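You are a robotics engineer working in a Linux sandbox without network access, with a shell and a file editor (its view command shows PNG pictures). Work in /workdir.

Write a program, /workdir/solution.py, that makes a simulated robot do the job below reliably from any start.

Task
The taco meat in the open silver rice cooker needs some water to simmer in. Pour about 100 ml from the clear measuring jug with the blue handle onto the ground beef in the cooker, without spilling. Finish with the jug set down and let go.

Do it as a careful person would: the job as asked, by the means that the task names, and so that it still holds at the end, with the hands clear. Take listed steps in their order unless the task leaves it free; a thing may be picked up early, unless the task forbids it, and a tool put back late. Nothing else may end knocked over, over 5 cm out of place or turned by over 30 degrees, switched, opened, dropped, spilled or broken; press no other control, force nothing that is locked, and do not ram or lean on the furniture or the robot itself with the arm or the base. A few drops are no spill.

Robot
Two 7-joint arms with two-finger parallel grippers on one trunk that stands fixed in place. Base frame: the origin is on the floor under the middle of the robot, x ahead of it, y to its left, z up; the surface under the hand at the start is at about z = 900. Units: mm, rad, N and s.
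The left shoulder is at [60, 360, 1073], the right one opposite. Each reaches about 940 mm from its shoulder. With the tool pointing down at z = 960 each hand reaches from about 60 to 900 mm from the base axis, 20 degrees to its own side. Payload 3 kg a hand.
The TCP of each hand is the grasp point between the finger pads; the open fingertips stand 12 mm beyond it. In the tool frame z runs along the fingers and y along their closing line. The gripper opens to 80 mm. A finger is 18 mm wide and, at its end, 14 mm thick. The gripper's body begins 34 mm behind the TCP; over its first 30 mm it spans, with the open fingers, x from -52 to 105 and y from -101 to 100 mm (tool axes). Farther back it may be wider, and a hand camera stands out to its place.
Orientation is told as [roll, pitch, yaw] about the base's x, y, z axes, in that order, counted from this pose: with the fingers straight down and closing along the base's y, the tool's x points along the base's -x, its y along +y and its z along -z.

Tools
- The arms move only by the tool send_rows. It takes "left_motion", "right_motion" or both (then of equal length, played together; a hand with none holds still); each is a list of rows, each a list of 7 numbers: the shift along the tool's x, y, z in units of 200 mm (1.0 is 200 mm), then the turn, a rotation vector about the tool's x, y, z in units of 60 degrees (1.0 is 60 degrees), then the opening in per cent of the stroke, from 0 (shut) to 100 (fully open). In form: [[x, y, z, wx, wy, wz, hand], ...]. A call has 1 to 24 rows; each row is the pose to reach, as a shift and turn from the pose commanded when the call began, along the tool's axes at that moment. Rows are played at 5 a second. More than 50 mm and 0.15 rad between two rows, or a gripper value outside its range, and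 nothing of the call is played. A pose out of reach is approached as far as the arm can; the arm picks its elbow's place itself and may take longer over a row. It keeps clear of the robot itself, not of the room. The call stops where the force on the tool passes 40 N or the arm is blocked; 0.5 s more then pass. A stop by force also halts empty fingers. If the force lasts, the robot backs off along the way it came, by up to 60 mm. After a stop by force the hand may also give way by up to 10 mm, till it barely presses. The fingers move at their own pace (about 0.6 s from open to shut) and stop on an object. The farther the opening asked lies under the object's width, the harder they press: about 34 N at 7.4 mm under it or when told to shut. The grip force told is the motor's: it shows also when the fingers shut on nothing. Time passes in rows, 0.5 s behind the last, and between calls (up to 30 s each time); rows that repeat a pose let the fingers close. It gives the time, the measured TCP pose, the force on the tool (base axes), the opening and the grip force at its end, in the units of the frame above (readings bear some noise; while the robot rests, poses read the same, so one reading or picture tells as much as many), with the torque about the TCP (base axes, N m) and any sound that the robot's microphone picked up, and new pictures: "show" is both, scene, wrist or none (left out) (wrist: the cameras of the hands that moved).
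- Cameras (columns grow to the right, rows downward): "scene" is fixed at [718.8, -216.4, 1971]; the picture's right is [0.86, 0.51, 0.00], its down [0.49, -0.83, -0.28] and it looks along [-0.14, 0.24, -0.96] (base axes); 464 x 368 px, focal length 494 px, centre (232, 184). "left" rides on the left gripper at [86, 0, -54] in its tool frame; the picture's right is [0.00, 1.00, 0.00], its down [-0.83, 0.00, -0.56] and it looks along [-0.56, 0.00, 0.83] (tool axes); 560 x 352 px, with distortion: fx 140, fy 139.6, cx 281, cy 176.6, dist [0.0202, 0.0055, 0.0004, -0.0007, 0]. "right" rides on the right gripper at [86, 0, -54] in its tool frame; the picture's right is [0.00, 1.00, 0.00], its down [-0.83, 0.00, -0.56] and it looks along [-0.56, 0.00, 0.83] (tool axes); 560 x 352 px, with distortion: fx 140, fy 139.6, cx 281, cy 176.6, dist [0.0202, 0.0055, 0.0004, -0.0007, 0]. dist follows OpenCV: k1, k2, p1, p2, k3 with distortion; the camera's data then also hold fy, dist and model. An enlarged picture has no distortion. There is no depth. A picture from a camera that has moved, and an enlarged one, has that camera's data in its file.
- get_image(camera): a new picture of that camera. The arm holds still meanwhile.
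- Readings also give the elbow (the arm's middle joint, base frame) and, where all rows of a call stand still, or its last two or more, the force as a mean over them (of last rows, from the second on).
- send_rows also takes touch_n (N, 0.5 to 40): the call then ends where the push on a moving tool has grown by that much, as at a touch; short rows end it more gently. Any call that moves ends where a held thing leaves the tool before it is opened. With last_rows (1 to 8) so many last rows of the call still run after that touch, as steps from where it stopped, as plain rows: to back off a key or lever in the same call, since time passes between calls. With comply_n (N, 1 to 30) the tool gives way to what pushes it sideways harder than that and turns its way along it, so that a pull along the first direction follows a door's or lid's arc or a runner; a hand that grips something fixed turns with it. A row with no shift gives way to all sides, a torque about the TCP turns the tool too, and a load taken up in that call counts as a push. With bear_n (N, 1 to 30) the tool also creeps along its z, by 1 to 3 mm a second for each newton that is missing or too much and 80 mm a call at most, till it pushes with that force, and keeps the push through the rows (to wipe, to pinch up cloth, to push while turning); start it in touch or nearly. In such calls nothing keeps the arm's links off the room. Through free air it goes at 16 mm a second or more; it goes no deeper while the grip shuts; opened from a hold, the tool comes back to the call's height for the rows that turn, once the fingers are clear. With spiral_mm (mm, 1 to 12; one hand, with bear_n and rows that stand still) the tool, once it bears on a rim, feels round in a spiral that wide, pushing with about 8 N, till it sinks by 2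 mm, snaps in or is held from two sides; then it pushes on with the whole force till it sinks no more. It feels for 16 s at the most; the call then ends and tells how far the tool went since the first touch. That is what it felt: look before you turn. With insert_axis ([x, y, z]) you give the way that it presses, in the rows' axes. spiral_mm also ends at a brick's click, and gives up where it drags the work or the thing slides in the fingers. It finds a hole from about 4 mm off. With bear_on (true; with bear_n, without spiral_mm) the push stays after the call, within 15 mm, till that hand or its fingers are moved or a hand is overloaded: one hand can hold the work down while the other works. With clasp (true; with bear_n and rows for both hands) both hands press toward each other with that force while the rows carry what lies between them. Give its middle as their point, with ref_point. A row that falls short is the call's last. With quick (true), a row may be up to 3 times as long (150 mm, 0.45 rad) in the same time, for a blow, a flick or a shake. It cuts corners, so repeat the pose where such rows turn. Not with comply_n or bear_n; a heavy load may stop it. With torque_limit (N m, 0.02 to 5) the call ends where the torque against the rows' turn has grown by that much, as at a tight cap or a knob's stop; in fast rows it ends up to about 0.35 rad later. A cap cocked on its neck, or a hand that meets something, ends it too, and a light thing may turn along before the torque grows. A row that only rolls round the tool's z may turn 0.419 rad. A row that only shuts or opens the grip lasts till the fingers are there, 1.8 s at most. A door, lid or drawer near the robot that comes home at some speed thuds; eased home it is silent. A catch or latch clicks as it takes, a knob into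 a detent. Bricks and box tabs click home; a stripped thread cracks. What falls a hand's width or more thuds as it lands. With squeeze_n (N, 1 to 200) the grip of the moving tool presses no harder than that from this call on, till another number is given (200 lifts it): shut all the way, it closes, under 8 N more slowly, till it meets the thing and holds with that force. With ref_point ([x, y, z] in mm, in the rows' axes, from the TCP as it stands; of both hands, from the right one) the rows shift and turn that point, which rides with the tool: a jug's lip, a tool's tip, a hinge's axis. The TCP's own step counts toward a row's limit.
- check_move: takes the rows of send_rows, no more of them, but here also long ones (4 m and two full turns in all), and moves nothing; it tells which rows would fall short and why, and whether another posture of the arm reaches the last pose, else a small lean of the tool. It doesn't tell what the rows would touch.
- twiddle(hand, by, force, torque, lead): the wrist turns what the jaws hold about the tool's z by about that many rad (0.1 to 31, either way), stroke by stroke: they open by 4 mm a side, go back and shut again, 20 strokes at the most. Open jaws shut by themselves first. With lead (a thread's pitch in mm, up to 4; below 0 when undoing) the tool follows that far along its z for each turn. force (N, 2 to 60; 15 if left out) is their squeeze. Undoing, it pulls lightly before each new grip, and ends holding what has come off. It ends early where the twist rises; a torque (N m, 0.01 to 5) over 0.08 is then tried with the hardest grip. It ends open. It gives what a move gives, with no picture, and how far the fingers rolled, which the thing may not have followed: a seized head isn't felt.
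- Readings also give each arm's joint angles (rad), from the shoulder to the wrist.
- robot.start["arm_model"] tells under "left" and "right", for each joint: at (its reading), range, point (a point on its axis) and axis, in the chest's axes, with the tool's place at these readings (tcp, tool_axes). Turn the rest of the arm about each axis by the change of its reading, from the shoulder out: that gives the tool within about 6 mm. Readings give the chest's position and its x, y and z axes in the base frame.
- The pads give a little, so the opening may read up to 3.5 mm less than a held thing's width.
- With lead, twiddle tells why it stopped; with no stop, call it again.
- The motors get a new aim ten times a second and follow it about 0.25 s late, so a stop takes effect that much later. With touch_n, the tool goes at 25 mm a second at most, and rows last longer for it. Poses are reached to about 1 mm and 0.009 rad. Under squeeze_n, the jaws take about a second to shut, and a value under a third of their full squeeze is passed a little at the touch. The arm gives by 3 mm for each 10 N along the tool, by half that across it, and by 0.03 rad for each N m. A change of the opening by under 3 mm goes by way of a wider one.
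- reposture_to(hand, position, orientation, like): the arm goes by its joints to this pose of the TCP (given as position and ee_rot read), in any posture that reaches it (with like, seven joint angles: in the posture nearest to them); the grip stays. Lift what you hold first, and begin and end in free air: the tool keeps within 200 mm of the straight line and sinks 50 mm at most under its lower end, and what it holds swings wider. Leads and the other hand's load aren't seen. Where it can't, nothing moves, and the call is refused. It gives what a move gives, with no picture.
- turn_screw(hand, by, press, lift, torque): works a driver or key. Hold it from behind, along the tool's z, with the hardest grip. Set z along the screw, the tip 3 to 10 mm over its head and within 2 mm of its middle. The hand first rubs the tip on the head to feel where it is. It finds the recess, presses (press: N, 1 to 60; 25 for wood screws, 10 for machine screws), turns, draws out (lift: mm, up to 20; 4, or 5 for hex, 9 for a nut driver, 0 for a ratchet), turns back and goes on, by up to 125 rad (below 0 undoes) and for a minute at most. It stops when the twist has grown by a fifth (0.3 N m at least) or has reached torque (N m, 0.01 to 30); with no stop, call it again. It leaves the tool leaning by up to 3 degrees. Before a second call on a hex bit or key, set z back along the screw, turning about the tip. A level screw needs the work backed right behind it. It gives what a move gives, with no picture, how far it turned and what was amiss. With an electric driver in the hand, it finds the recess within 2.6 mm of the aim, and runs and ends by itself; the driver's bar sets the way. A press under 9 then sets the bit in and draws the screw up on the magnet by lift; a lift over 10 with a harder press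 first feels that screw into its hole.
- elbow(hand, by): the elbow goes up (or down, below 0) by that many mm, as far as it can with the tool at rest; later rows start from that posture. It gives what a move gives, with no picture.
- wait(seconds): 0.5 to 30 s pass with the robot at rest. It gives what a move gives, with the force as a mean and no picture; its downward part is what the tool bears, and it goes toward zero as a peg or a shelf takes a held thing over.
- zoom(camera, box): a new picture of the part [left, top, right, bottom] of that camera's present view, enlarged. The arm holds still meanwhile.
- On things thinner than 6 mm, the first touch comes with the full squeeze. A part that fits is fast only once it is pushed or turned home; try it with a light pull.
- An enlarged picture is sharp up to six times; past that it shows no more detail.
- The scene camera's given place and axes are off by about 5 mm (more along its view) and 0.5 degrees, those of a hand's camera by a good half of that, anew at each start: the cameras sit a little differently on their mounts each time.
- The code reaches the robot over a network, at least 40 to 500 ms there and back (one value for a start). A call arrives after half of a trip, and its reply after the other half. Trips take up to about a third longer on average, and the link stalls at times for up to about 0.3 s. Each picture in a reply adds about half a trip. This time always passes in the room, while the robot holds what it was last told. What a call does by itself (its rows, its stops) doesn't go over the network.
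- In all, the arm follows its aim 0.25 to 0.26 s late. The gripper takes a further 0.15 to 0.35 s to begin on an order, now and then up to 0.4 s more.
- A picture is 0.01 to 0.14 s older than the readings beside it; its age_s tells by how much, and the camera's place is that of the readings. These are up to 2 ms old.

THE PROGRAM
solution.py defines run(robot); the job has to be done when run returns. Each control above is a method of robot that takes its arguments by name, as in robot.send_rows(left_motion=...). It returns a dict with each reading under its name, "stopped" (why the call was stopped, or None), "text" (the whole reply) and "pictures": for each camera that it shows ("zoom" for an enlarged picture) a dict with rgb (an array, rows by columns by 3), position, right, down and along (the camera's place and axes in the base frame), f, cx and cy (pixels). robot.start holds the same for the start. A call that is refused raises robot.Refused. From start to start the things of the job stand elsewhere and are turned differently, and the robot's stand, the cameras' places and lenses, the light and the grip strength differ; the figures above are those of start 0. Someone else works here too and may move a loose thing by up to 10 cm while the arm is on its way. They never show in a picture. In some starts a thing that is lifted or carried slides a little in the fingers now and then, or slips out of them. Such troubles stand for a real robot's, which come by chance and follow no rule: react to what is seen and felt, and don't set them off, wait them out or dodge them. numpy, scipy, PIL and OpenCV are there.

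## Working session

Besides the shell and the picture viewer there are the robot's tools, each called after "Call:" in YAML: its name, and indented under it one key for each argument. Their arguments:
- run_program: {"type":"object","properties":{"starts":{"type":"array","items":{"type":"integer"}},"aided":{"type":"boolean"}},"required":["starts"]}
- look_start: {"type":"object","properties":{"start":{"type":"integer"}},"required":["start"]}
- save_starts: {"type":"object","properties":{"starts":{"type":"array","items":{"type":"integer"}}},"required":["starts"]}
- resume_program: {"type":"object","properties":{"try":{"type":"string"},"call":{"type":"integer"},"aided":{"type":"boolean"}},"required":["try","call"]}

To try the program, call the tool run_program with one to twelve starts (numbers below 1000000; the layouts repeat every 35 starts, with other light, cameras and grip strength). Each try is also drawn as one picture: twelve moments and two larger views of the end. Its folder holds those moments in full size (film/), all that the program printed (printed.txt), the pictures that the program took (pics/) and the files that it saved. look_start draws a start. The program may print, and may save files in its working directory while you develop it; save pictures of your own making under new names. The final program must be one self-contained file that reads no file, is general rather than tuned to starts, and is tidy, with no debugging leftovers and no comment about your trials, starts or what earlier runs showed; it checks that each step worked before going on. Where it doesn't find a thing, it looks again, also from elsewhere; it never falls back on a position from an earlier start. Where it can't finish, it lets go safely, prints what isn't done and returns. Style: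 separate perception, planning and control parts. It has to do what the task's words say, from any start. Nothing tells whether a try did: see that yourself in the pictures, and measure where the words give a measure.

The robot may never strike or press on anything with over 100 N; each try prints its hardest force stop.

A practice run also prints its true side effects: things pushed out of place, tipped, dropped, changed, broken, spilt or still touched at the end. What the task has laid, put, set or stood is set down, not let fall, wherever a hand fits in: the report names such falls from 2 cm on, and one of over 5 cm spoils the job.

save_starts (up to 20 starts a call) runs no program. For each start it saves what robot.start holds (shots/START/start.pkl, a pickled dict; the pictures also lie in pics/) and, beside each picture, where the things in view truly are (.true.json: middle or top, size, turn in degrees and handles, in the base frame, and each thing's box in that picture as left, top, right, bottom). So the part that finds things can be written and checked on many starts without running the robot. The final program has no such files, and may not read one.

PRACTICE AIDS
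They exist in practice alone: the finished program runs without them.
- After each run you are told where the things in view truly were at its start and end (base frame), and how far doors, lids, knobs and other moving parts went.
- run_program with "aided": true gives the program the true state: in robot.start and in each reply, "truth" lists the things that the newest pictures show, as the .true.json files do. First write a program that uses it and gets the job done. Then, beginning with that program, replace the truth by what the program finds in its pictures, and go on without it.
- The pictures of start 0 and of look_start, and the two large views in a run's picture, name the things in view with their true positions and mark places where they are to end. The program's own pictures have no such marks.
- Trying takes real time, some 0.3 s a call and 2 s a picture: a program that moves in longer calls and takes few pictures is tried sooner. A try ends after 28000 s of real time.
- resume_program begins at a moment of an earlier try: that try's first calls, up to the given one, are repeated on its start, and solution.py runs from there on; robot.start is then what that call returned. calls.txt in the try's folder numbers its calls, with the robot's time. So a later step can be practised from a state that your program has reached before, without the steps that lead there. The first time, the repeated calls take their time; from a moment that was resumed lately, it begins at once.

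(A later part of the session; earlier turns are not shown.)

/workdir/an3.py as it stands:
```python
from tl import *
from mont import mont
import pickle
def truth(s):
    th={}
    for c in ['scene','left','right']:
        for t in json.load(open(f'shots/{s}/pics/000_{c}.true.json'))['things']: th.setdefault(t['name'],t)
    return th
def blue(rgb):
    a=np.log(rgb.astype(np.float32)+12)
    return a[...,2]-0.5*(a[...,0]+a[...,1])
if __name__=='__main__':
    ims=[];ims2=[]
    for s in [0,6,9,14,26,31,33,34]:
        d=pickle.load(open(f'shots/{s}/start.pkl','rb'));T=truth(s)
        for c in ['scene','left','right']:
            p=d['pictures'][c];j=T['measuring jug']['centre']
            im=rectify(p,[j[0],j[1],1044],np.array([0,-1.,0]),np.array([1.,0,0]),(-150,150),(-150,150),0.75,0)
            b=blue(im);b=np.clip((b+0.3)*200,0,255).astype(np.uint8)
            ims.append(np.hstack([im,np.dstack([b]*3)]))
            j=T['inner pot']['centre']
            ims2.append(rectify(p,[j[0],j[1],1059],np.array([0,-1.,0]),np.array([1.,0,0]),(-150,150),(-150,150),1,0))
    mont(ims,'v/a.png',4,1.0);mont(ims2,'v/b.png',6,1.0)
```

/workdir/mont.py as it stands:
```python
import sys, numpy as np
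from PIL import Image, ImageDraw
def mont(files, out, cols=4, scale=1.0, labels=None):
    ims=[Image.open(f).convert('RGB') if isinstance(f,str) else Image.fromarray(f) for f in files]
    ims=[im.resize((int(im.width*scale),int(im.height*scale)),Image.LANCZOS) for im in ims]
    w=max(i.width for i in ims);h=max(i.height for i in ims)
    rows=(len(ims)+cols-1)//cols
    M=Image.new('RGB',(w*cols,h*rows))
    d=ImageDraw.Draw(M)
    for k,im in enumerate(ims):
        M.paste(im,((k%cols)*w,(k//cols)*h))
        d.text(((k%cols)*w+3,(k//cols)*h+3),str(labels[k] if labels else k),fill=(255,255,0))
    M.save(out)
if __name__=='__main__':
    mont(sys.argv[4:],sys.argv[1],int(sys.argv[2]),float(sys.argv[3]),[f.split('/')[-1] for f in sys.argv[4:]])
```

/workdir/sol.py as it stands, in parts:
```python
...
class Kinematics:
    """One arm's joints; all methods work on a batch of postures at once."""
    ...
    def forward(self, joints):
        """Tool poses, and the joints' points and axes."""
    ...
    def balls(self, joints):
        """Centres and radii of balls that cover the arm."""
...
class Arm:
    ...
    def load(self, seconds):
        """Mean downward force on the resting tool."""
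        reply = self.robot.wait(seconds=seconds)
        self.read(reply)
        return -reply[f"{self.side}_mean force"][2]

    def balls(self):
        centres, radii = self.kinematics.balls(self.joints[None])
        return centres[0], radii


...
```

```bash
cd /workdir && cut -c1-330 runs/012_start25/trace.txt; tail -40 runs/012_start25/calls.txt | cut -c1-250
```

```text
#5 t3.8 survey h[ 418.1 -135.7  988. ] ypr[134.5   0.    0. ] [ 822.26   58.36 1059.  ]  TRUE h[418.0, -135.0, 988.0] yaw 134.0 tilt 0 z [900.0, 1045.0]
#6 t8.0 pour left p[ 378.3 -168.5 1209.6] q[ 0.96  0.17  0.43  1.83 -1.39  1.58  0.56] gap 80.2 plan q[ 1.04  0.17  0.34  1.83 -1.38  1.57  0.55] place None swing 0 cam 1 
#9 t8.0 check_jug h[ 417.2 -133.1  988. ] ypr[134.7  -0.   -0. ] rim 1.00 hd 1.00 2.82 0.00  TRUE h[418.0, -135.0, 988.0] yaw 134.0 tilt 0 z [900.0, 1045.0]
#13 t15.8 check_jug h[ 418.  -133.2  988. ] ypr[134.6  -0.   -0. ] rim 1.00 hd 1.00 0.79 0.00  TRUE h[418.0, -135.0, 988.0] yaw 134.0 tilt 0 z [900.0, 1045.0]
#15 t21.4 shut left p[ 434.9 -150.8 1031.6] q[ 0.99  0.39  0.28  1.94 -1.51  1.46  0.87] gap 14.1 
#20 t24.8 see_grip h[ 415.4 -128.7 1030.5] ypr[133.2  -5.4  -1. ] rim 1.00 hd 0.62 G [ 73.91  -0.07 133.01] inhand ypr [-1.82 -4.92 -0.74] gap 13.20  TRUE h[416.0, -131.0, 1031.0] yaw 133.0 tilt 5 z [928.0, 1089.0]
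#22 t24.8 pot [ 824.09   58.63 1059.  ] 
#26 t28.6 see_grip h[ 417.2 -135.7 1178.9] ypr[141.4   1.1  -0. ] rim 0.97 hd 0.73 G [ 72.71   1.24 133.22] inhand ypr [ 4.91 -3.64 -1.13] gap 12.50  TRUE h[417.0, -138.0, 1179.0] yaw 142.0 tilt 1 z [1091.0, 1240.0]
#30 t69.6 full 4.50 
#32 t69.6 pot [ 824.08   59.14 1059.  ] 
#35 t69.6 see_grip h[ 780.9  242.3 1241.4] ypr[105.1 -29.6   1.8] rim 0.97 hd 0.73 G [ 72.74   3.95 134.36] inhand ypr [ 6.67 -3.05  1.58] gap 12.10  TRUE h[782.0, 240.0, 1241.0] yaw 105.0 tilt 30 z [1084.0, 1296.0]
#39 t75.1 see_grip h[ 793.7  201.6 1250.6] ypr[104.3 -62.1   0.3] rim 0.97 hd 0.69 G [ 75.22   8.54 135.16] inhand ypr [ 7.07 -2.96  2.73] gap 12.00  TRUE h[794.0, 200.0, 1249.0] yaw 104.0 tilt 63 z [1068.0, 1282.0]
#39 t75.1 tilt 62.29 62.18 60.00 300.71 
#41 t82.9 weigh [40.77 49.95] 
#46 t100.9 weigh [64.22 67.28 64.22 75.43 71.36] 
#50 t101.8 see_grip h[ 790.7  198.8 1253.5] ypr[103.4 -63.6   0.3] rim 0.97 hd 0.70 G [ 75.41   8.63 135.15] inhand ypr [ 7.07 -2.73  2.97] gap 12.00  TRUE h[792.0, 197.0, 1251.0] yaw 103.0 tilt 64 z [1070.0, 1284.0]
#50 t101.8 tilt 63.49 63.27 94.25 311.25 
#52 t109.5 weigh [83.59 82.57] 
#57 t127.7 weigh [ 79.51 103.98  75.43  99.9   81.55] 
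#61 t128.5 see_grip h[ 790.7  197.8 1253.6] ypr[103.8 -64.   -0.4] rim 0.97 hd 0.73 G [ 75.89   8.79 135.37] inhand ypr [ 7.19 -2.58  3.  ] gap 12.00  TRUE h[792.0, 196.0, 1252.0] yaw 103.0 tilt 64 z [1071.0, 1284.0]
#61 t128.5 tilt 64.02 63.85 103.00 310.04 
#63 t136.3 weigh [112.13 107.03] 
#68 t154.3 weigh [ 90.72 106.01 100.92 109.07 102.96] 
#78 t189.4 weigh [ 99.9  109.07  91.74 100.92 113.15 106.01 100.92 111.11 101.94] 
#78 t189.4 poured 103.86 
#85 t202.1 see_grip h[ 420.5 -129.3 1058.3] ypr[142.6  -5.4   4.6] rim 0.97 hd 0.68 G [ 78.79  11.7  134.28] inhand ypr [ 7.8  -5.09  4.77] gap 12.00  TRUE h[421.0, -131.0, 1058.0] yaw 143.0 tilt 7 z [952.0, 1120.0]
#88 t208.2 feel 3.43 left p[ 418.2 -152.  1040. ] q[ 1.17  0.39  0.13  1.96 -1.53  1.52  0.91] gap 12.1 
#90 t210.6 feel 3.51 left p[ 418.1 -152.  1039.3] q[ 1.17  0.39  0.13  1.96 -1.53  1.52  0.92] gap 12.1 
#92 t213.0 feel 3.57 left p[ 417.3 -151.4 1037.6] q[ 1.17  0.39  0.13  1.96 -1.53  1.52  0.92] gap 12.1 
#94 t215.4 feel 3.61 left p[ 416.9 -152.2 1036.7] q[ 1.17  0.4   0.13  1.96 -1.53  1.53  0.92] gap 12.1 
#96 t217.9 feel 3.84 left p[ 417.5 -152.6 1035.2] q[ 1.17  0.4   0.13  1.96 -1.53  1.53  0.92] gap 12.1 
#98 t220.3 feel 2.98 left p[ 417.6 -152.6 1034.6] q[ 1.17  0.4   0.13  1.96 -1.53  1.53  0.93] gap 12.1 
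#100 t222.8 feel -2.61 left p[ 416.5 -151.8 1034.2] q[ 1.17  0.4   0.13  1.96 -1.54  1.53  0.93] gap 12.1 
#102 t226.2 SETBACK the left arm: a move fell short 
#104 t228.3 SETBACK the left arm: a move fell short 
#106 t230.4 SETBACK the left arm: a move fell short 
#108 t232.4 SETBACK the left arm: a move fell short 
#110 t234.4 SETBACK the left arm: a move fell short 
#112 t236.5 SETBACK the left arm: a move fell short 
#114 t238.6 SETBACK the left arm: a move fell short 
#116 t240.7 SETBACK the left arm: a move fell short 
#118 t242.7 SETBACK the left arm: a move fell short 
#120 t244.8 SETBACK the left arm: a move fell short 
#122 t246.8 SETBACK the left arm: a move fell short 
85 202.7 s zoom
86 203.9 s send_rows
87 206.5 s send_rows
88 208.2 s wait
89 209.0 s send_rows
90 210.6 s wait
91 211.4 s send_rows
92 213.0 s wait
93 213.8 s send_rows
94 215.4 s wait
95 216.3 s send_rows
96 217.9 s wait
97 218.7 s send_rows
98 220.3 s wait
99 221.1 s send_rows
100 222.8 s wait
101 224.8 s send_rows
102 226.2 s send_rows
103 227.4 s send_rows
104 228.3 s send_rows
105 229.5 s send_rows
106 230.4 s send_rows
107 231.6 s send_rows
108 232.4 s send_rows
109 233.6 s send_rows
110 234.4 s send_rows
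111 235.7 s send_rows
112 236.5 s send_rows
113 237.8 s send_rows
114 238.6 s send_rows
115 239.8 s send_rows
116 240.7 s send_rows
117 241.9 s send_rows
118 242.7 s send_rows
119 243.9 s send_rows
120 244.8 s send_rows
121 246.0 s send_rows
122 246.8 s send_rows
123 248.0 s send_rows
124 248.8 s send_rows
```

```bash
cd /workdir && head -12 runs/012_start23/trace.txt | cut -c1-300; head -12 runs/012_start23/calls.txt | cut -c1-250; head -12 runs/012_start27/trace.txt | cut -c1-300; ls runs/012_start23 runs/012_start23/film
```

```text
   STOP 2 stopped in row 9 (right hand): the arm was blocked (forearm on something outside); the commanded pose is now the measured one
#2 t5.1 SETBACK the right arm: stopped in row 9 (right hand): the arm was blocked (forearm on something outside); the commanded pose is now the measured one 
   STOP 3 stopped in row 1 (right hand): the arm was blocked; the commanded pose is now the measured one
#3 t6.1 SETBACK the right arm: stopped in row 1 (right hand): the arm was blocked; the commanded pose is now the measured one 
#6 t6.1 survey h[249.7 164.9 988. ] ypr[167.  -0.   0.] [ 772.41   72.56 1059.  ]  TRUE h[249.0, 159.0, 988.0] yaw 168.0 tilt 0 z [900.0, 1045.0]
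#7 t10.3 turn left p[ 275.6  159.6 1209.7] q[-0.39 -1.17  0.61  2.38  0.57  1.81 -0.2 ] gap 80.2 plan q[-0.45 -1.21  0.62  2.38  0.6   1.85 -0.24] place [476.41 120.  ] swing 13 cam 1 
#10 t10.3 check_jug h[248.8 162.9 988. ] ypr[167.4  -0.   -0. ] rim 0.96 hd 0.54 1.44 0.01  TRUE h[249.0, 159.0, 988.0] yaw 168.0 tilt 0 z [900.0, 1045.0]
#14 t16.4 check_jug h[249.4 162.4 988. ] ypr[167.9  -0.   -0. ] rim 0.96 hd 0.54 0.80 0.01  TRUE h[249.0, 159.0, 988.0] yaw 168.0 tilt 0 z [900.0, 1045.0]
#16 t21.9 shut left p[ 274.8  156.8 1029.4] q[-0.28 -1.29  0.92  2.8   0.87  1.5  -0.22] gap 11.9 
#22 t28.4 see_grip h[372.1 122.3 996.8] ypr[179.4  -0.3  -1.5] rim 0.82 hd 0.84 G [ 66.35   1.75 130.83] inhand ypr [-1.82 -0.62 -1.63] gap 11.80  TRUE h[376.0, 118.0, 1000.0] yaw -179.0 tilt 5 z [899.0, 1058.0]
#24 t31.5 feel 2.06 left p[ 405.2  122.2 1038.8] q[-0.72 -1.    1.14  2.47  0.93  1.36 -0.09] gap 11.8 
#26 t34.0 feel -0.98 left p[ 404.5  121.7 1037.8] q[-0.72 -1.    1.14  2.48  0.93  1.35 -0.09] gap 11.8 
1 1.8 s send_rows
2 5.1 s send_rows
3 6.1 s send_rows
4 6.2 s get_image
5 6.4 s get_image
6 6.6 s get_image
7 10.3 s reposture_to
8 10.5 s get_image
9 10.6 s zoom
10 10.8 s zoom
11 16.4 s send_rows
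12 16.5 s get_image
   STOP 2 stopped in row 9 (right hand): the arm was blocked (forearm on something outside); the commanded pose is now the measured one
#2 t5.0 SETBACK the right arm: stopped in row 9 (right hand): the arm was blocked (forearm on something outside); the commanded pose is now the measured one 
   STOP 3 stopped in row 2 (right hand): the arm was blocked; the commanded pose is now the measured one
#3 t7.1 SETBACK the right arm: stopped in row 2 (right hand): the arm was blocked; the commanded pose is now the measured one 
#7 t8.0 survey h[598.7 149.8 988. ] ypr[-37.1  -0.    0. ] [ 868.11   64.83 1059.  ]  TRUE h[599.0, 152.0, 988.0] yaw -37.0 tilt 0 z [900.0, 1045.0]
#8 t13.6 turn left p[ 577.6  166.1 1210.8] q[ 0.2  -0.03  0.16  1.75  0.01  1.42 -0.29] gap 79.8 plan q[ 0.11 -0.03  0.25  1.75  0.01  1.42 -0.29] place [520. 120.] swing -128 cam -1 
#11 t13.6 check_jug h[598.8 153.1 988. ] ypr[-37.2   0.    0. ] rim 1.00 hd 1.00 3.47 0.00  TRUE h[599.0, 152.0, 988.0] yaw -37.0 tilt 0 z [900.0, 1045.0]
#15 t20.4 check_jug h[598.5 152.7 988. ] ypr[-37.6   0.    0. ] rim 0.79 hd 1.00 0.18 0.01  TRUE h[599.0, 152.0, 988.0] yaw -37.0 tilt 0 z [900.0, 1045.0]
#17 t26.0 shut left p[ 576.8  169.1 1026. ] q[ 0.2   0.06  0.16  2.12 -0.01  0.97 -0.3 ] gap 12.2 
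#24 t38.2 see_grip h[ 417.4   97.6 1003.8] ypr[-164.5   -6.1   -3.7] rim 0.78 hd 0.95 G [ 70.44   1.64 124.29] inhand ypr [ 0.77 -5.7  -3.51] gap 10.70  TRUE h[417.0, 96.0, 1004.0] yaw -164.0 tilt 7 z [896.0, 1065.0]
#26 t42.5 feel 2.37 left p[ 434.   107.4 1029.6] q[ 0.31 -0.3   0.29  2.52  0.07  0.81 -2.34] gap 10.1 
#28 t45.1 feel 1.57 left p[ 433.9  107.2 1027.4] q[ 0.31 -0.3   0.29  2.53  0.08  0.79 -2.34] gap 0.0 
runs/012_start23:
calls.txt
film
film.png
pics
printed.txt
solution.py
trace.txt

runs/012_start23/film:
00_0s.png
01_16s.png
02_28s.png
03_41s.png
04_66s.png
05_106s.png
06_126s.png
07_142s.png
08_175s.png
09_207s.png
10_235s.png
11_261s.png
```

View /workdir/runs/012_start25/film.png

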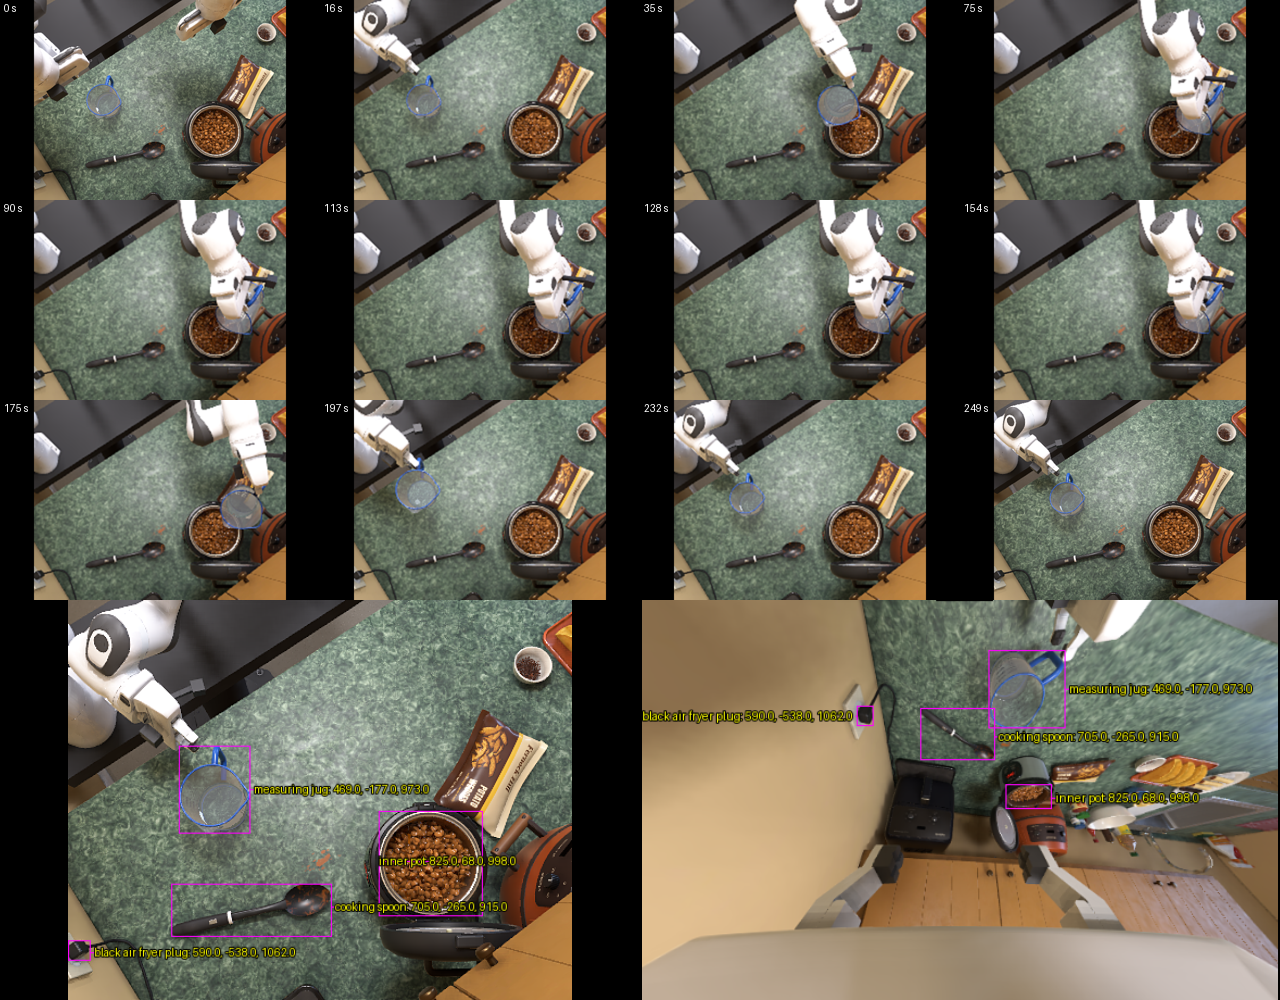

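```bash
cd /workdir && cat > solution.py <<'EOF'
import numpy as np
def run(robot):
    s=robot.start
    print(s['text'][:1500])
    rows=[[0,0,-k*12/200,0,0,0,48] for k in range(1,7)]
    print(robot.check_move(left_motion=rows)['text'])
    r=robot.send_rows(left_motion=rows)
    print(r['text'])
EOF
cat dbg.py; cat t_diag.py; cat t_plan2.py
```

```text
from sol import *
import tl
from mont import mont
def V(f):
    p=tl.load(f);cam=f.split('_')[-1].replace('.png','')
    return View(p.get('camera',cam) if cam=='zoom' else cam,p)
def overlay(v,pose,scale=2,crop=True):
    im=cv2.resize(v.rgb.astype(np.uint8),None,fx=scale,fy=scale,interpolation=cv2.INTER_CUBIC)
    pts,ac,miss,sure=find_ridges(v,pose,4)
    uv=(v.project(pts)+0.5)*scale-0.5
    for p,m,s in zip(uv,miss,sure):
        cv2.circle(im,(int(round(p[0])),int(round(p[1]))),1,(255,255,0) if s>0.5 and abs(m)<=2 else (255,0,0),-1)
    if crop:
        a=np.maximum(uv.min(0)-30,0).astype(int);b=(uv.max(0)+30).astype(int);im=im[a[1]:b[1],a[0]:b[0]]
    return np.ascontiguousarray(im)
def desc(p):
    h=apply(p,[99,0,88]);e=Rotation.from_matrix(p[:3,:3]).as_euler('ZYX',degrees=True)
    return f'handle {np.round(h,1)} yaw/pitch/roll {np.round(e,1)} lean {np.degrees(lean_of(p)):.1f}'
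import glob,json,os
def load_run(run):
    out=[];cams={}
    for f in sorted(glob.glob(f'runs/{run}/pics/*.png')):
        p=tl.load(f);name=os.path.basename(f)[:-4];cam=name.split('_')[1]
        if cam!='zoom': cams[cam]=p['position']
        else: cam=min(cams,key=lambda c:np.linalg.norm(cams[c]-p['position']))
        v=View(cam,p);v.name=name;out.append(v)
    return out
from t_plan import *
def gaps(self,joints,floor):
    centres, radii = self.kinematics.balls(joints)
    x, y, z = np.moveaxis(centres, 2, 0)
    beside = np.hypot(x - self.pot[0], y - self.pot[1]) - COOKER_RADIUS
    cooker = np.hypot(np.maximum(beside, 0), np.maximum(z - COOKER_TOP_Z, 0))
    other = np.linalg.norm(centres[:, :, None] - self.other_centres, axis=3) - self.other_radii
    trunk = np.hypot(np.maximum(x - 120, 0), np.maximum(z - COUNTER_Z - 300, 0))
    d=dict(floor=z-floor,cooker=cooker,other=other.min(2)-20,right=y-min(-540,self.jug[1,3]-200),back=self.pot[0]+90-x,trunk=trunk)
    return ' '.join(f'{k} {(v-radii).min():.0f}({(v-radii).argmin()})' for k,v in d.items() if (v-radii).min()<30)
def trace(P,plan,seed):
    K=P.kinematics;q,ok=K.reach(plan.path[0][None],(K.rest+seed)[None],25)
    for k,g in enumerate(plan.path):
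        q,ok=K.reach(g[None],q,3)
        if k%2==0 or not ok[0]: print(k,g[:3,3].round(),q[0],ok[0],K.margin(q),gaps(P,q,900))
if __name__=='__main__':
  for s in (21,7):
    jug,pot,K,Q,P=setup(s)
    p=P('left',jug);print(s);trace(p,p.pour_plan(jug if s==21 else standing((599,38),deg(165))),[0,0,0.5,0.5,0,0,0])
  jug,pot,K,Q,P=setup(15);p=P('right',jug)
  for c in(1,-1): print(c);trace(p,p.turn_plan(top_grip(c),np.array([499,-72]),deg(-110),0),[0,0,0,0.5,0,0,0])
  def hv(tilt,lip,z0=3.5):
    z = np.arange(z0, JUG_HEIGHT);radius = np.interp(z, [0, JUG_HEIGHT], [JUG_FOOT_RADIUS - 2, JUG_RIM_RADIUS - 1])
    edge = np.clip((-lip + (JUG_HEIGHT - z) / np.tan(tilt)) / radius, -1, 1)
    return (radius ** 2 * (np.arccos(-edge) + edge * np.sqrt(1 - edge ** 2))).sum() / 1000
  for lip in (60,64,66,68,70): print(lip,[round(hv(deg(t),lip)) for t in (58,62.7,66.6,68.5,70.5,72.3,73.8,75.7,77.9)])
  print('meas',[300,226,159,134,115,91,89,73,45])
from t_plan import *
for s in range(35):
    jug,pot,K,Q,P=setup(s)
    t=time.time();d=P('left',jug).pours();st=P('left',jug).pouring_stands();t1=time.time()-t
    out=f'{s} jug {jug[:2,3].round()} {np.degrees(yaw_of(jug)):.0f} direct {len(d)} stands {len(st)}'
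    a='left' if jug[1,3]>-40 else 'right'
    t=time.time();pl=P(a,jug).turns(st);t2=time.time()-t
    out+=f' | {a} {len(pl)}'+(f' {pl[0].place.round()} to {np.degrees(wrap(yaw_of(jug)+pl[0].swing)):.0f} cam {pl[0].grip[0,0]:.0f}' if pl else '')
    print(out,round(t1,1),round(t2,1))
```

Call:
resume_program:
  try: "012_start25"
  call: 101
  aided: true

```text
start 25: the program ran to its end; ended at 226 s after 2 calls; force stops 0; side effects: none; picture: runs/013_start25/film.png
truly, at the start (base frame, mm): measuring jug middle [471.0, -189.0, 973.0], turned 134.0 degrees; inner pot middle [825.0, 68.0, 998.0], turned -125.0 degrees; lid release button middle [735.0, 130.0, 1028.0], slid to -0.0 (shut 0.0, open 4.0); black air fryer plug middle [590.0, -538.0, 1062.0], turned 180.0 degrees; orange air fryer heat dial middle [924.0, 308.0, 1167.0], turned to 0.0 degrees (shut 0.0, open 240.0); orange air fryer timer dial middle [953.0, 183.0, 1167.0], turned to 0.0 degrees (shut 0.0, open 240.0)
truly, at the end (base frame, mm): measuring jug middle [469.0, -177.0, 973.0], turned 143.0 degrees; inner pot middle [825.0, 68.0, 998.0], turned -125.0 degrees; cooking spoon middle [705.0, -265.0, 915.0], turned 68.0 degrees; black air fryer plug middle [590.0, -538.0, 1062.0], turned 180.0 degrees
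truly, parts that move: lid release button slides from 0 (shut) to 4 (open) mm: -0 at the start, -0 to -0 on the way, -0 at the end; orange air fryer heat dial turns from 0 (shut) to 240 (open) degrees: 0 at the start, 0 to 0 on the way, 0 at the end; orange air fryer timer dial turns from 0 (shut) to 240 (open) degrees: 0 at the start, 0 to 0 on the way, 0 at the end; rice cooker lid turns from 0 (shut) to 91 (open) degrees: 91 at the start, 91 to 91 on the way, 91 at the end
t: 224.8
left_position: [416.5, -151.8, 1034.3]
left_ee_rot: [1.468, -0.147, -1.279]
left_wrist_force: [0.1, 0.2, -0.1]
left_mean force: [0.02, 0.11, 0.09]
left_moment: [-0.01, 0.01, 0.01]
left_finger_gap: 38.3
left_gripper_force: 0.1
left_joint angles: [1.171, 0.401, 0.131, 1.963, -1.538, 1.532, 0.937]
left_elbow: [126.3, 172.8, 1329.8]
right_position: [420.8, -340.5, 1419.8]
right_ee_rot: [-0.003, -0.435, 0.264]
right_wrist_force: [0.1, 0.3, 0.5]
right_mean force: [0.04, 0.0, -0.04]
right_moment: [-0.02, 0.0, -0.01]
right_finger_gap: 79.9
right_gripper_force: 0.1
right_joint angles: [0.124, -0.702, -0.066, 1.936, 0.038, 1.478, -0.194]
right_elbow: [-76.4, -382.4, 1367.3]
left joints allow a turn about the tool's z of: [4.538, -1.047]
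chest position: [0.1, -0.1, 1073.0]
chest axes: [[1.0, 0.0, 0.0], [0.0, 1.0, 0.0], [0.0, 0.0, 1.0]]
left hand would fall short: row 4, 5, 6 (row 4: the arm would meet the other arm; short by 3.0 mm and 0.0 rad; no clear posture reaches the last pose from here; it does with the tool turned by [0.07, -0.244, 0.035] rad about the base axes)
t: 226.3
left_position: [375.7, -164.6, 1037.2]
left_ee_rot: [1.461, -0.14, -1.28]
left_wrist_force: [0.0, -0.8, -0.4]
left_moment: [0.02, 0.02, -0.03]
left_finger_gap: 38.3
left_gripper_force: 0.1
left_joint angles: [1.216, 0.403, 0.169, 1.95, -1.485, 1.597, 0.927]
left_elbow: [115.6, 171.4, 1334.1]
left hand out of reach, approached as far as the arm can: row 4 (row 4: the arm would meet the other arm; short by 5.0 mm and 0.0 rad)
right_position: [420.9, -340.4, 1419.8]
right_ee_rot: [-0.003, -0.435, 0.264]
right_wrist_force: [0.2, -0.2, 0.5]
right_moment: [-0.01, 0.02, -0.01]
right_finger_gap: 79.9
right_gripper_force: 0.0
right_joint angles: [0.124, -0.7, -0.066, 1.936, 0.037, 1.478, -0.194]
right_elbow: [-76.4, -382.4, 1367.3]
left joints allow a turn about the tool's z of: [4.538, -1.047]
chest position: [0.1, -0.1, 1073.0]
chest axes: [[1.0, 0.0, 0.0], [0.0, 1.0, 0.0], [0.0, 0.0, 1.0]]
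```

```bash
cd /workdir && cat t_plan.py && cat > t_c.py <<'EOF'
from sol import *
import pickle
np.set_printoptions(precision=2,suppress=True,linewidth=200)
st=pickle.load(open('shots/25/start.pkl','rb'))
KL,KR=Kinematics(st,'left'),Kinematics(st,'right')
qr=np.array([0.124, -0.7, -0.066, 1.936, 0.037, 1.478, -0.194])
cr,rr=KR.balls(qr[None]);print(np.c_[cr[0],rr].round())
for q in ([1.216, 0.403, 0.169, 1.95, -1.485, 1.597, 0.927],[0.96,0.17,0.43,1.83,-1.39,1.58,0.56]):
    c,r=KL.balls(np.array([q]));d=np.linalg.norm(c[0][:,None]-cr[0][None],axis=2)-rr-r[:,None]
    print(np.c_[c[0],r,d.min(1),d.argmin(1)].round())
for s in range(35):
    st=pickle.load(open(f'shots/{s}/start.pkl','rb'))
    print(s,np.array(st['right_position']).round(),np.array(st['right_ee_rot']),np.array(st['right_elbow']).round(),np.array(st['right_joint angles']),np.array(st['left_position']).round(),np.array(st['left_elbow']).round())
EOF
python3 t_c.py
```

```text
import pickle,time,sys,json
from sol import *
from an3 import truth
np.set_printoptions(precision=2,suppress=True,linewidth=200)
def setup(s):
    d=pickle.load(open(f'shots/{s}/start.pkl','rb'));T=truth(s)
    j=T['measuring jug'];y=np.radians(j['yaw']);ax=np.array(j['handles'][0][:2])-99*np.array([np.cos(y),np.sin(y)])
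    pot=np.r_[T['inner pot']['centre'][:2],1059]
    K={a:Kinematics(d,a) for a in('left','right')};Q={}
    for a in K:
        q=K[a].rest[None];p=K[a].forward(q)[0][0]
        for g in line(p,lookout(a),8): q,ok=K[a].reach(g[None],q,4)
        Q[a]=q[0]
    def P(a,jug):
        o='left' if a=='right' else 'right';c,r=K[o].balls(Q[o][None]);return Planner(K[a],Q[a],(c[0],r),pot,jug)
    return standing(ax,y),pot,K,Q,P
if __name__=='__main__':
  print([(t,round(held_volume(deg(t)))) for t in (50,55,58,60,63,65,67,69,71,73,74,76,79)])
  for s in range(35):
    jug,pot,K,Q,P=setup(s)
    if s==0: print(Q,K['left'].low,K['left'].high,K['right'].low,K['right'].high,P('right',jug).clearance(Q['right'][None],900))
    t=time.time();d=P('left',jug).pours();st=P('left',jug).pouring_stands();t1=time.time()-t
    out=f'{s} jug {jug[:2,3].round()} {np.degrees(yaw_of(jug)):.0f} direct {len(d)} stands {len(st)}'
    for a in K:
        t=time.time();pl=P(a,jug).turns(st[:6]);t2=time.time()-t
        out+=f' | {a} {len(pl)}'+(f' {pl[0].place.round()} sw {np.degrees(pl[0].swing):.0f} cam {pl[0].grip[0,0]:.0f} q {pl[0].joints}' if pl else '')
    print(out,round(t1,1),round(t2,1))
[[  60. -360. 1073.  120.]
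 [ -79. -383. 1368.   85.]
 [  33. -378. 1436.   70.]
 [ 145. -372. 1503.   75.]
 [ 252. -312. 1576.   70.]
 [ 261. -422. 1567.   70.]
 [ 380. -352. 1511.   70.]
 [ 410. -411. 1482.   40.]
 [ 399. -370. 1482.   40.]
 [ 388. -327. 1481.   40.]
 [ 376. -285. 1481.   40.]
 [ 323. -367. 1439.   27.]
 [ 417. -342. 1429.   22.]
 [ 368. -355. 1538.   52.]]
[[  60.  360. 1073.  120.  480.    0.]
 [ 116.  169. 1332.   85.  386.    0.]
 [ 133.   59. 1262.   70.  276.    0.]
 [ 151.  -50. 1192.   75.  149.    0.]
 [ 183. -195. 1160.   70.   33.    0.]
 [ 153. -123. 1083.   70.   65.    0.]
 [ 281. -192. 1048.   70.   89.    0.]
 [ 307. -194.  981.   40.  152.    0.]
 [ 310. -187. 1023.   40.  148.    0.]
 [ 313. -179. 1067.   40.  151.    0.]
 [ 316. -172. 1109.   40.  159.    0.]
 [ 295. -101. 1032.   27.  205.    0.]
 [ 367. -167. 1039.   22.  222.    0.]
 [ 252. -200. 1052.   52.   79.    0.]]
[[  60.  360. 1073.  120.  480.    0.]
 [ 105.  236. 1372.   85.  448.    4.]
 [ 127.  109. 1346.   70.  356.    4.]
 [ 149.  -17. 1319.   75.  237.    0.]
 [ 188. -162. 1342.   70.  124.    3.]
 [ 154. -124. 1244.   70.  116.    0.]
 [ 284. -195. 1233.   70.  131.    0.]
 [ 302. -199. 1163.   40.  145.    0.]
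 [ 310. -191. 1204.   40.  169.    0.]
 [ 318. -183. 1247.   40.  183.   10.]
 [ 326. -175. 1288.   40.  148.   10.]
 [ 297. -105. 1213.   27.  228.    0.]
 [ 369. -172. 1212.   22.  230.   10.]
 [ 256. -203. 1240.   52.  130.    0.]]
0 [ 478. -193. 1391.] [0. 0. 0.] [  79. -342. 1399.] [ 0.17 -0.18  0.17  1.43  0.03  1.89  0.35] [ 493.  224. 1390.] [  83.  344. 1400.]
1 [ 443. -300. 1382.] [0. 0. 0.] [  16. -356. 1396.] [ 0.04 -0.39  0.08  1.66  0.03  1.87  0.12] [ 477.   87. 1296.] [  83.  334. 1399.]
2 [ 448. -186. 1374.] [0. 0. 0.] [  42. -354. 1401.] [ 0.22 -0.29  0.15  1.59  0.04  1.84  0.38] [ 442.  200. 1375.] [  35.  357. 1399.]
3 [ 501. -240. 1371.] [0. 0. 0.] [  79. -342. 1400.] [ 0.1  -0.2   0.14  1.5   0.03  1.83  0.24] [ 461.  152. 1343.] [  56.  346. 1397.]
4 [ 447. -189. 1393.] [0. 0. 0.] [  53. -343. 1399.] [ 0.2  -0.27  0.17  1.51  0.05  1.9   0.37] [ 456.  166. 1394.] [  69.  347. 1398.]
5 [ 441. -203. 1370.] [0. 0. 0.] [  30. -352. 1400.] [ 0.17 -0.34  0.16  1.65  0.06  1.83  0.34] [ 465.  139. 1316.] [  55.  349. 1400.]
6 [ 398. -101. 1394.] [0. 0. 0.] [  51. -347. 1398.] [ 0.4  -0.26  0.19  1.5   0.05  1.9   0.61] [ 464.  281. 1348.] [  23.  357. 1400.]
7 [ 443. -303. 1357.] [0. 0. 0.] [   3. -356. 1393.] [ 0.04 -0.43  0.07  1.76  0.03  1.8   0.11] [ 465.  138. 1386.] [  84.  340. 1401.]
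8 [ 535. -158. 1313.] [0. 0. 0.] [ 109. -334. 1397.] [ 0.3  -0.08  0.09  1.54  0.01  1.68  0.4 ] [ 514.  320. 1316.] [  56.  362. 1402.]
9 [ 472. -217. 1326.] [-0.  0.  0.] [  33. -350. 1397.] [ 0.13 -0.33  0.16  1.76  0.05  1.71  0.29] [ 428.  228. 1385.] [  17.  349. 1398.]
10 [ 521. -179. 1296.] [0. 0. 0.] [  86. -345. 1399.] [ 0.27 -0.17  0.1   1.68  0.02  1.63  0.36] [ 458.  161. 1363.] [  56.  344. 1403.]
11 [ 459. -156. 1391.] [0. 0. 0.] [  74. -344. 1398.] [ 0.33 -0.19  0.12  1.44  0.02  1.89  0.45] [ 477.  202. 1375.] [  65.  347. 1401.]
12 [ 466. -135. 1346.] [0. 0. 0.] [  67. -347. 1399.] [ 0.31 -0.21  0.16  1.59  0.04  1.76  0.48] [ 498.  322. 1300.] [  33.  354. 1403.]
13 [ 490. -165. 1300.] [ 0. -0.  0.] [  61. -352. 1400.] [ 0.32 -0.24  0.09  1.74  0.02  1.63  0.41] [ 472.  214. 1382.] [  63.  347. 1398.]
14 [ 459. -157. 1332.] [0. 0. 0.] [  45. -350. 1400.] [ 0.27 -0.28  0.16  1.7   0.04  1.72  0.43] [ 554.  305. 1333.] [ 102.  352. 1399.]
15 [ 498. -480. 1346.] [0. 0. 0.] [  67. -363. 1401.] [-0.21 -0.24 -0.05  1.62 -0.01  1.76 -0.26] [ 482.   56. 1340.] [ 116.  320. 1392.]
16 [ 454. -170. 1349.] [0. 0. 0.] [  48. -351. 1398.] [ 0.26 -0.29  0.15  1.66  0.04  1.77  0.41] [ 463.  144. 1374.] [  74.  339. 1397.]
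17 [ 467. -132. 1371.] [0. 0. 0.] [  80. -338. 1396.] [ 0.37 -0.17  0.12  1.47  0.02  1.83  0.49] [ 445.  194. 1370.] [  37.  352. 1401.]
18 [ 396. -109. 1394.] [0. 0. 0.] [  46. -348. 1398.] [ 0.39 -0.28  0.19  1.51  0.05  1.9   0.59] [ 436.  332. 1315.] [ -20.  363. 1390.]
19 [ 477. -233. 1369.] [0. 0. 0.] [  52. -348. 1396.] [ 0.09 -0.27  0.16  1.58  0.04  1.82  0.26] [ 470.  119. 1356.] [  84.  339. 1398.]
20 [ 514. -167. 1366.] [0. 0. 0.] [ 112. -335. 1398.] [ 0.29 -0.09  0.1   1.4   0.01  1.83  0.4 ] [ 468.  263. 1343.] [  28.  356. 1396.]
21 [ 465. -139. 1365.] [0. 0. 0.] [  76. -343. 1400.] [ 0.35 -0.19  0.12  1.52  0.02  1.81  0.48] [ 476.  215. 1379.] [  63.  347. 1399.]
22 [ 526. -312. 1296.] [0. 0. 0.] [  61. -356. 1400.] [ 0.01 -0.25  0.08  1.77  0.02  1.63  0.09] [ 462.  148. 1375.] [  72.  345. 1401.]
23 [ 481.  -63. 1314.] [0. 0. 0.] [ 103. -326. 1393.] [ 0.52 -0.09  0.09  1.54  0.01  1.69  0.61] [ 406.  265. 1373.] [ -15.  359. 1391.]
24 [ 509. -360. 1360.] [0. 0. 0.] [  65. -360. 1400.] [ 0.05 -0.24 -0.04  1.58 -0.01  1.8   0.01] [ 476.   95. 1302.] [  81.  338. 1398.]
25 [ 473. -256. 1344.] [0. 0. 0.] [  34. -355. 1401.] [ 0.09 -0.33  0.12  1.72  0.04  1.76  0.21] [ 543.  181. 1294.] [ 105.  342. 1397.]
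26 [ 511. -265. 1392.] [0. 0. 0.] [  94. -349. 1399.] [ 0.09 -0.15  0.1   1.39  0.02  1.9   0.19] [ 464.  143. 1374.] [  78.  341. 1400.]
27 [ 408.  -45. 1348.] [0. 0. 0.] [  68. -339. 1399.] [ 0.51 -0.2   0.19  1.57  0.04  1.77  0.7 ] [ 521.  392. 1344.] [  72.  362. 1397.]
28 [ 456. -292. 1358.] [0. 0. 0.] [  20. -357. 1397.] [ 0.06 -0.38  0.08  1.72  0.03  1.8   0.14] [ 452.  176. 1387.] [  57.  344. 1399.]
29 [ 451. -177. 1379.] [0. 0. 0.] [  52. -345. 1399.] [ 0.19 -0.27  0.19  1.55  0.05  1.85  0.39] [ 465.  136. 1332.] [  64.  344. 1399.]
30 [ 476.  -97. 1355.] [0. 0. 0.] [ 101. -330. 1397.] [ 0.44 -0.11  0.12  1.45  0.01  1.8   0.56] [ 533.  412. 1368.] [  96.  366. 1398.]
31 [ 452. -175. 1342.] [0. 0. 0.] [  36. -351. 1400.] [ 0.23 -0.31  0.16  1.7   0.05  1.75  0.39] [ 452.  175. 1380.] [  54.  345. 1398.]
32 [ 575. -224. 1305.] [0. 0. 0.] [ 128. -341. 1392.] [ 0.16 -0.04  0.09  1.51  0.    1.67  0.26] [ 470.  118. 1380.] [  95.  334. 1396.]
33 [ 466. -135. 1347.] [0. 0. 0.] [  69. -343. 1399.] [ 0.31 -0.21  0.16  1.59  0.04  1.76  0.48] [ 523.  282. 1329.] [  69.  354. 1401.]
34 [ 450. -252. 1339.] [0. 0. 0.] [  13. -357. 1397.] [ 0.13 -0.4   0.1   1.79  0.04  1.75  0.23] [ 466.  136. 1352.] [  73.  341. 1401.]
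```

```bash
cd /workdir && cat src/a_head.py src/b_perception.py src/c_planning.py src/d_control.py src/z_trace.py > solution.py && cat >> solution.py <<'EOF'
def run(robot):
    np.set_printoptions(precision=2,suppress=True,linewidth=200)
    s=robot.start
    print(s['right_joint angles'],s['right_elbow'],s['right_position'],s['right_ee_rot'],s['right_wrist_force'])
    print(s['left_joint angles'],s['left_elbow'],s['left_position'])
EOF
```

```text
(no output)
```

Call:
resume_program:
  try: "012_start23"
  call: 2
  aided: true

```text
start 23: the program ran to its end; ended at 5 s after 0 calls; force stops 0; side effects: none; picture: runs/014_start23/film.png
truly, at the start (base frame, mm): measuring jug middle [323.0, 143.0, 973.0], turned 168.0 degrees; inner pot middle [775.0, 68.0, 998.0], turned -125.0 degrees; lid release button middle [685.0, 130.0, 1028.0], slid to -0.0 (shut 0.0, open 4.0); rice cooker lid middle [885.0, -8.0, 1166.0], turned to 91.0 degrees (shut 0.0, open 91.0)
truly, at the end (base frame, mm): measuring jug middle [323.0, 143.0, 973.0], turned 168.0 degrees; inner pot middle [775.0, 68.0, 998.0], turned -125.0 degrees; black air fryer plug middle [540.0, -538.0, 1062.0], turned 180.0 degrees
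truly, parts that move: lid release button slides from 0 (shut) to 4 (open) mm: -0 at the start, -0 to -0 on the way, -0 at the end; rice cooker lid turns from 0 (shut) to 91 (open) degrees: 91 at the start, 91 to 91 on the way, 91 at the end
[0.391, -0.672, -0.152, 1.918, -0.093, 1.496, 0.005] [-57.3, -421.7, 1371.2] [428.5, -309.7, 1411.2] [0.009, -0.393, 0.234] [-0.7, 0.5, 0.0]
[0.143, -0.703, -0.072, 1.936, 0.028, 1.482, -0.183] [-78.2, 386.1, 1366.6] [419.2, 339.9, 1420.5]
```

```bash
cd /workdir && cat > t_c.py <<'EOF'
from sol import *
import pickle
np.set_printoptions(precision=2,suppress=True,linewidth=200)
st=pickle.load(open('shots/23/start.pkl','rb'))
KL,KR=Kinematics(st,'left'),Kinematics(st,'right')
for qr in ([0.391, -0.672, -0.152, 1.918, -0.093, 1.496, 0.005],[0.124, -0.7, -0.066, 1.936, 0.037, 1.478, -0.194]):
    qr=np.array(qr)
    cr,rr=KR.balls(qr[None]);print(np.c_[cr[0],rr,cr[0][:,1]-rr].round())
    t,p,a=KR.forward(qr[None]);print(np.c_[p[0].round(),a[0]])
print(KR.low,KR.high,KL.low,KL.high)
print(np.c_[KR.points,KR.axes],KR.rest)
print(np.c_[KL.points,KL.axes],KL.rest)
EOF
python3 t_c.py
```

```text
[[  60. -360. 1073.  120. -480.]
 [ -58. -422. 1371.   85. -507.]
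 [  52. -398. 1437.   70. -468.]
 [ 163. -374. 1503.   75. -449.]
 [ 260. -296. 1569.   70. -366.]
 [ 286. -403. 1569.   70. -473.]
 [ 392. -320. 1504.   70. -390.]
 [ 419. -380. 1474.   40. -420.]
 [ 409. -338. 1474.   40. -378.]
 [ 398. -295. 1474.   40. -335.]
 [ 388. -254. 1475.   40. -294.]
 [ 331. -334. 1435.   27. -361.]
 [ 425. -311. 1421.   22. -333.]
 [ 381. -323. 1532.   52. -375.]]
[[  60.   -360.   1073.      0.      0.      1.  ]
 [  60.   -360.   1073.     -0.38    0.92    0.  ]
 [-122.   -435.   1320.     -0.58   -0.24    0.78]
 [ -58.   -422.   1371.     -0.27    0.96    0.09]
 [ 273.   -349.   1569.      0.92    0.23    0.31]
 [ 273.   -349.   1569.     -0.24    0.97    0.01]
 [ 392.   -320.   1504.      0.37    0.1    -0.92]]
[[  60. -360. 1073.  120. -480.]
 [ -79. -383. 1368.   85. -468.]
 [  33. -378. 1436.   70. -448.]
 [ 145. -372. 1503.   75. -447.]
 [ 252. -312. 1575.   70. -382.]
 [ 261. -422. 1567.   70. -492.]
 [ 380. -352. 1511.   70. -422.]
 [ 410. -411. 1482.   40. -451.]
 [ 399. -370. 1482.   40. -410.]
 [ 387. -327. 1481.   40. -367.]
 [ 376. -286. 1481.   40. -326.]
 [ 323. -367. 1439.   27. -394.]
 [ 417. -342. 1429.   22. -364.]
 [ 368. -355. 1538.   52. -407.]]
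[[  60.   -360.   1073.      0.      0.      1.  ]
 [  60.   -360.   1073.     -0.12    0.99    0.  ]
 [-142.   -385.   1315.     -0.64   -0.08    0.76]
 [ -79.   -383.   1368.     -0.07    1.      0.04]
 [ 257.   -367.   1571.      0.94    0.06    0.33]
 [ 257.   -367.   1571.     -0.09    0.99    0.08]
 [ 380.   -352.   1511.      0.41    0.11   -0.91]]
[-2.86 -1.73 -2.86  0.1  -2.86 -0.58 -3.65] [2.86 1.73 2.86 3.04 2.86 3.12 2.08] [-2.86 -1.73 -2.86  0.1  -2.86 -0.58 -3.65] [2.86 1.73 2.86 3.04 2.86 3.12 2.08]
[[  59.93 -360.11 1073.      0.      0.      1.  ]
 [  59.93 -360.11 1073.     -0.49    0.87    0.  ]
 [  36.63 -373.31 1387.9    -0.07   -0.04    1.  ]
 [ 104.13 -326.32 1394.8    -0.57    0.82   -0.01]
 [ 408.88 -113.08 1520.9     0.81    0.57    0.12]
 [ 408.88 -113.08 1520.9    -0.57    0.82    0.  ]
 [ 481.09  -62.8  1414.      0.      0.     -1.  ]] [ 0.52 -0.08  0.09  1.54  0.01  1.69  0.61]
[[  60.07  359.89 1073.      0.      0.     -1.  ]
 [  60.07  359.89 1073.      0.1     1.      0.  ]
 [ -87.03  374.02 1352.3     0.47   -0.04   -0.88]
 [ -15.73  358.2  1390.7     0.19    0.98    0.05]
 [ 320.16  283.14 1579.9    -0.94    0.2    -0.29]
 [ 320.16  283.14 1579.9     0.21    0.98    0.  ]
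 [ 406.25  265.02 1472.9    -0.      0.      1.  ]] [ 0.1  -0.49  0.11  1.76  0.05  1.86  0.21]
```

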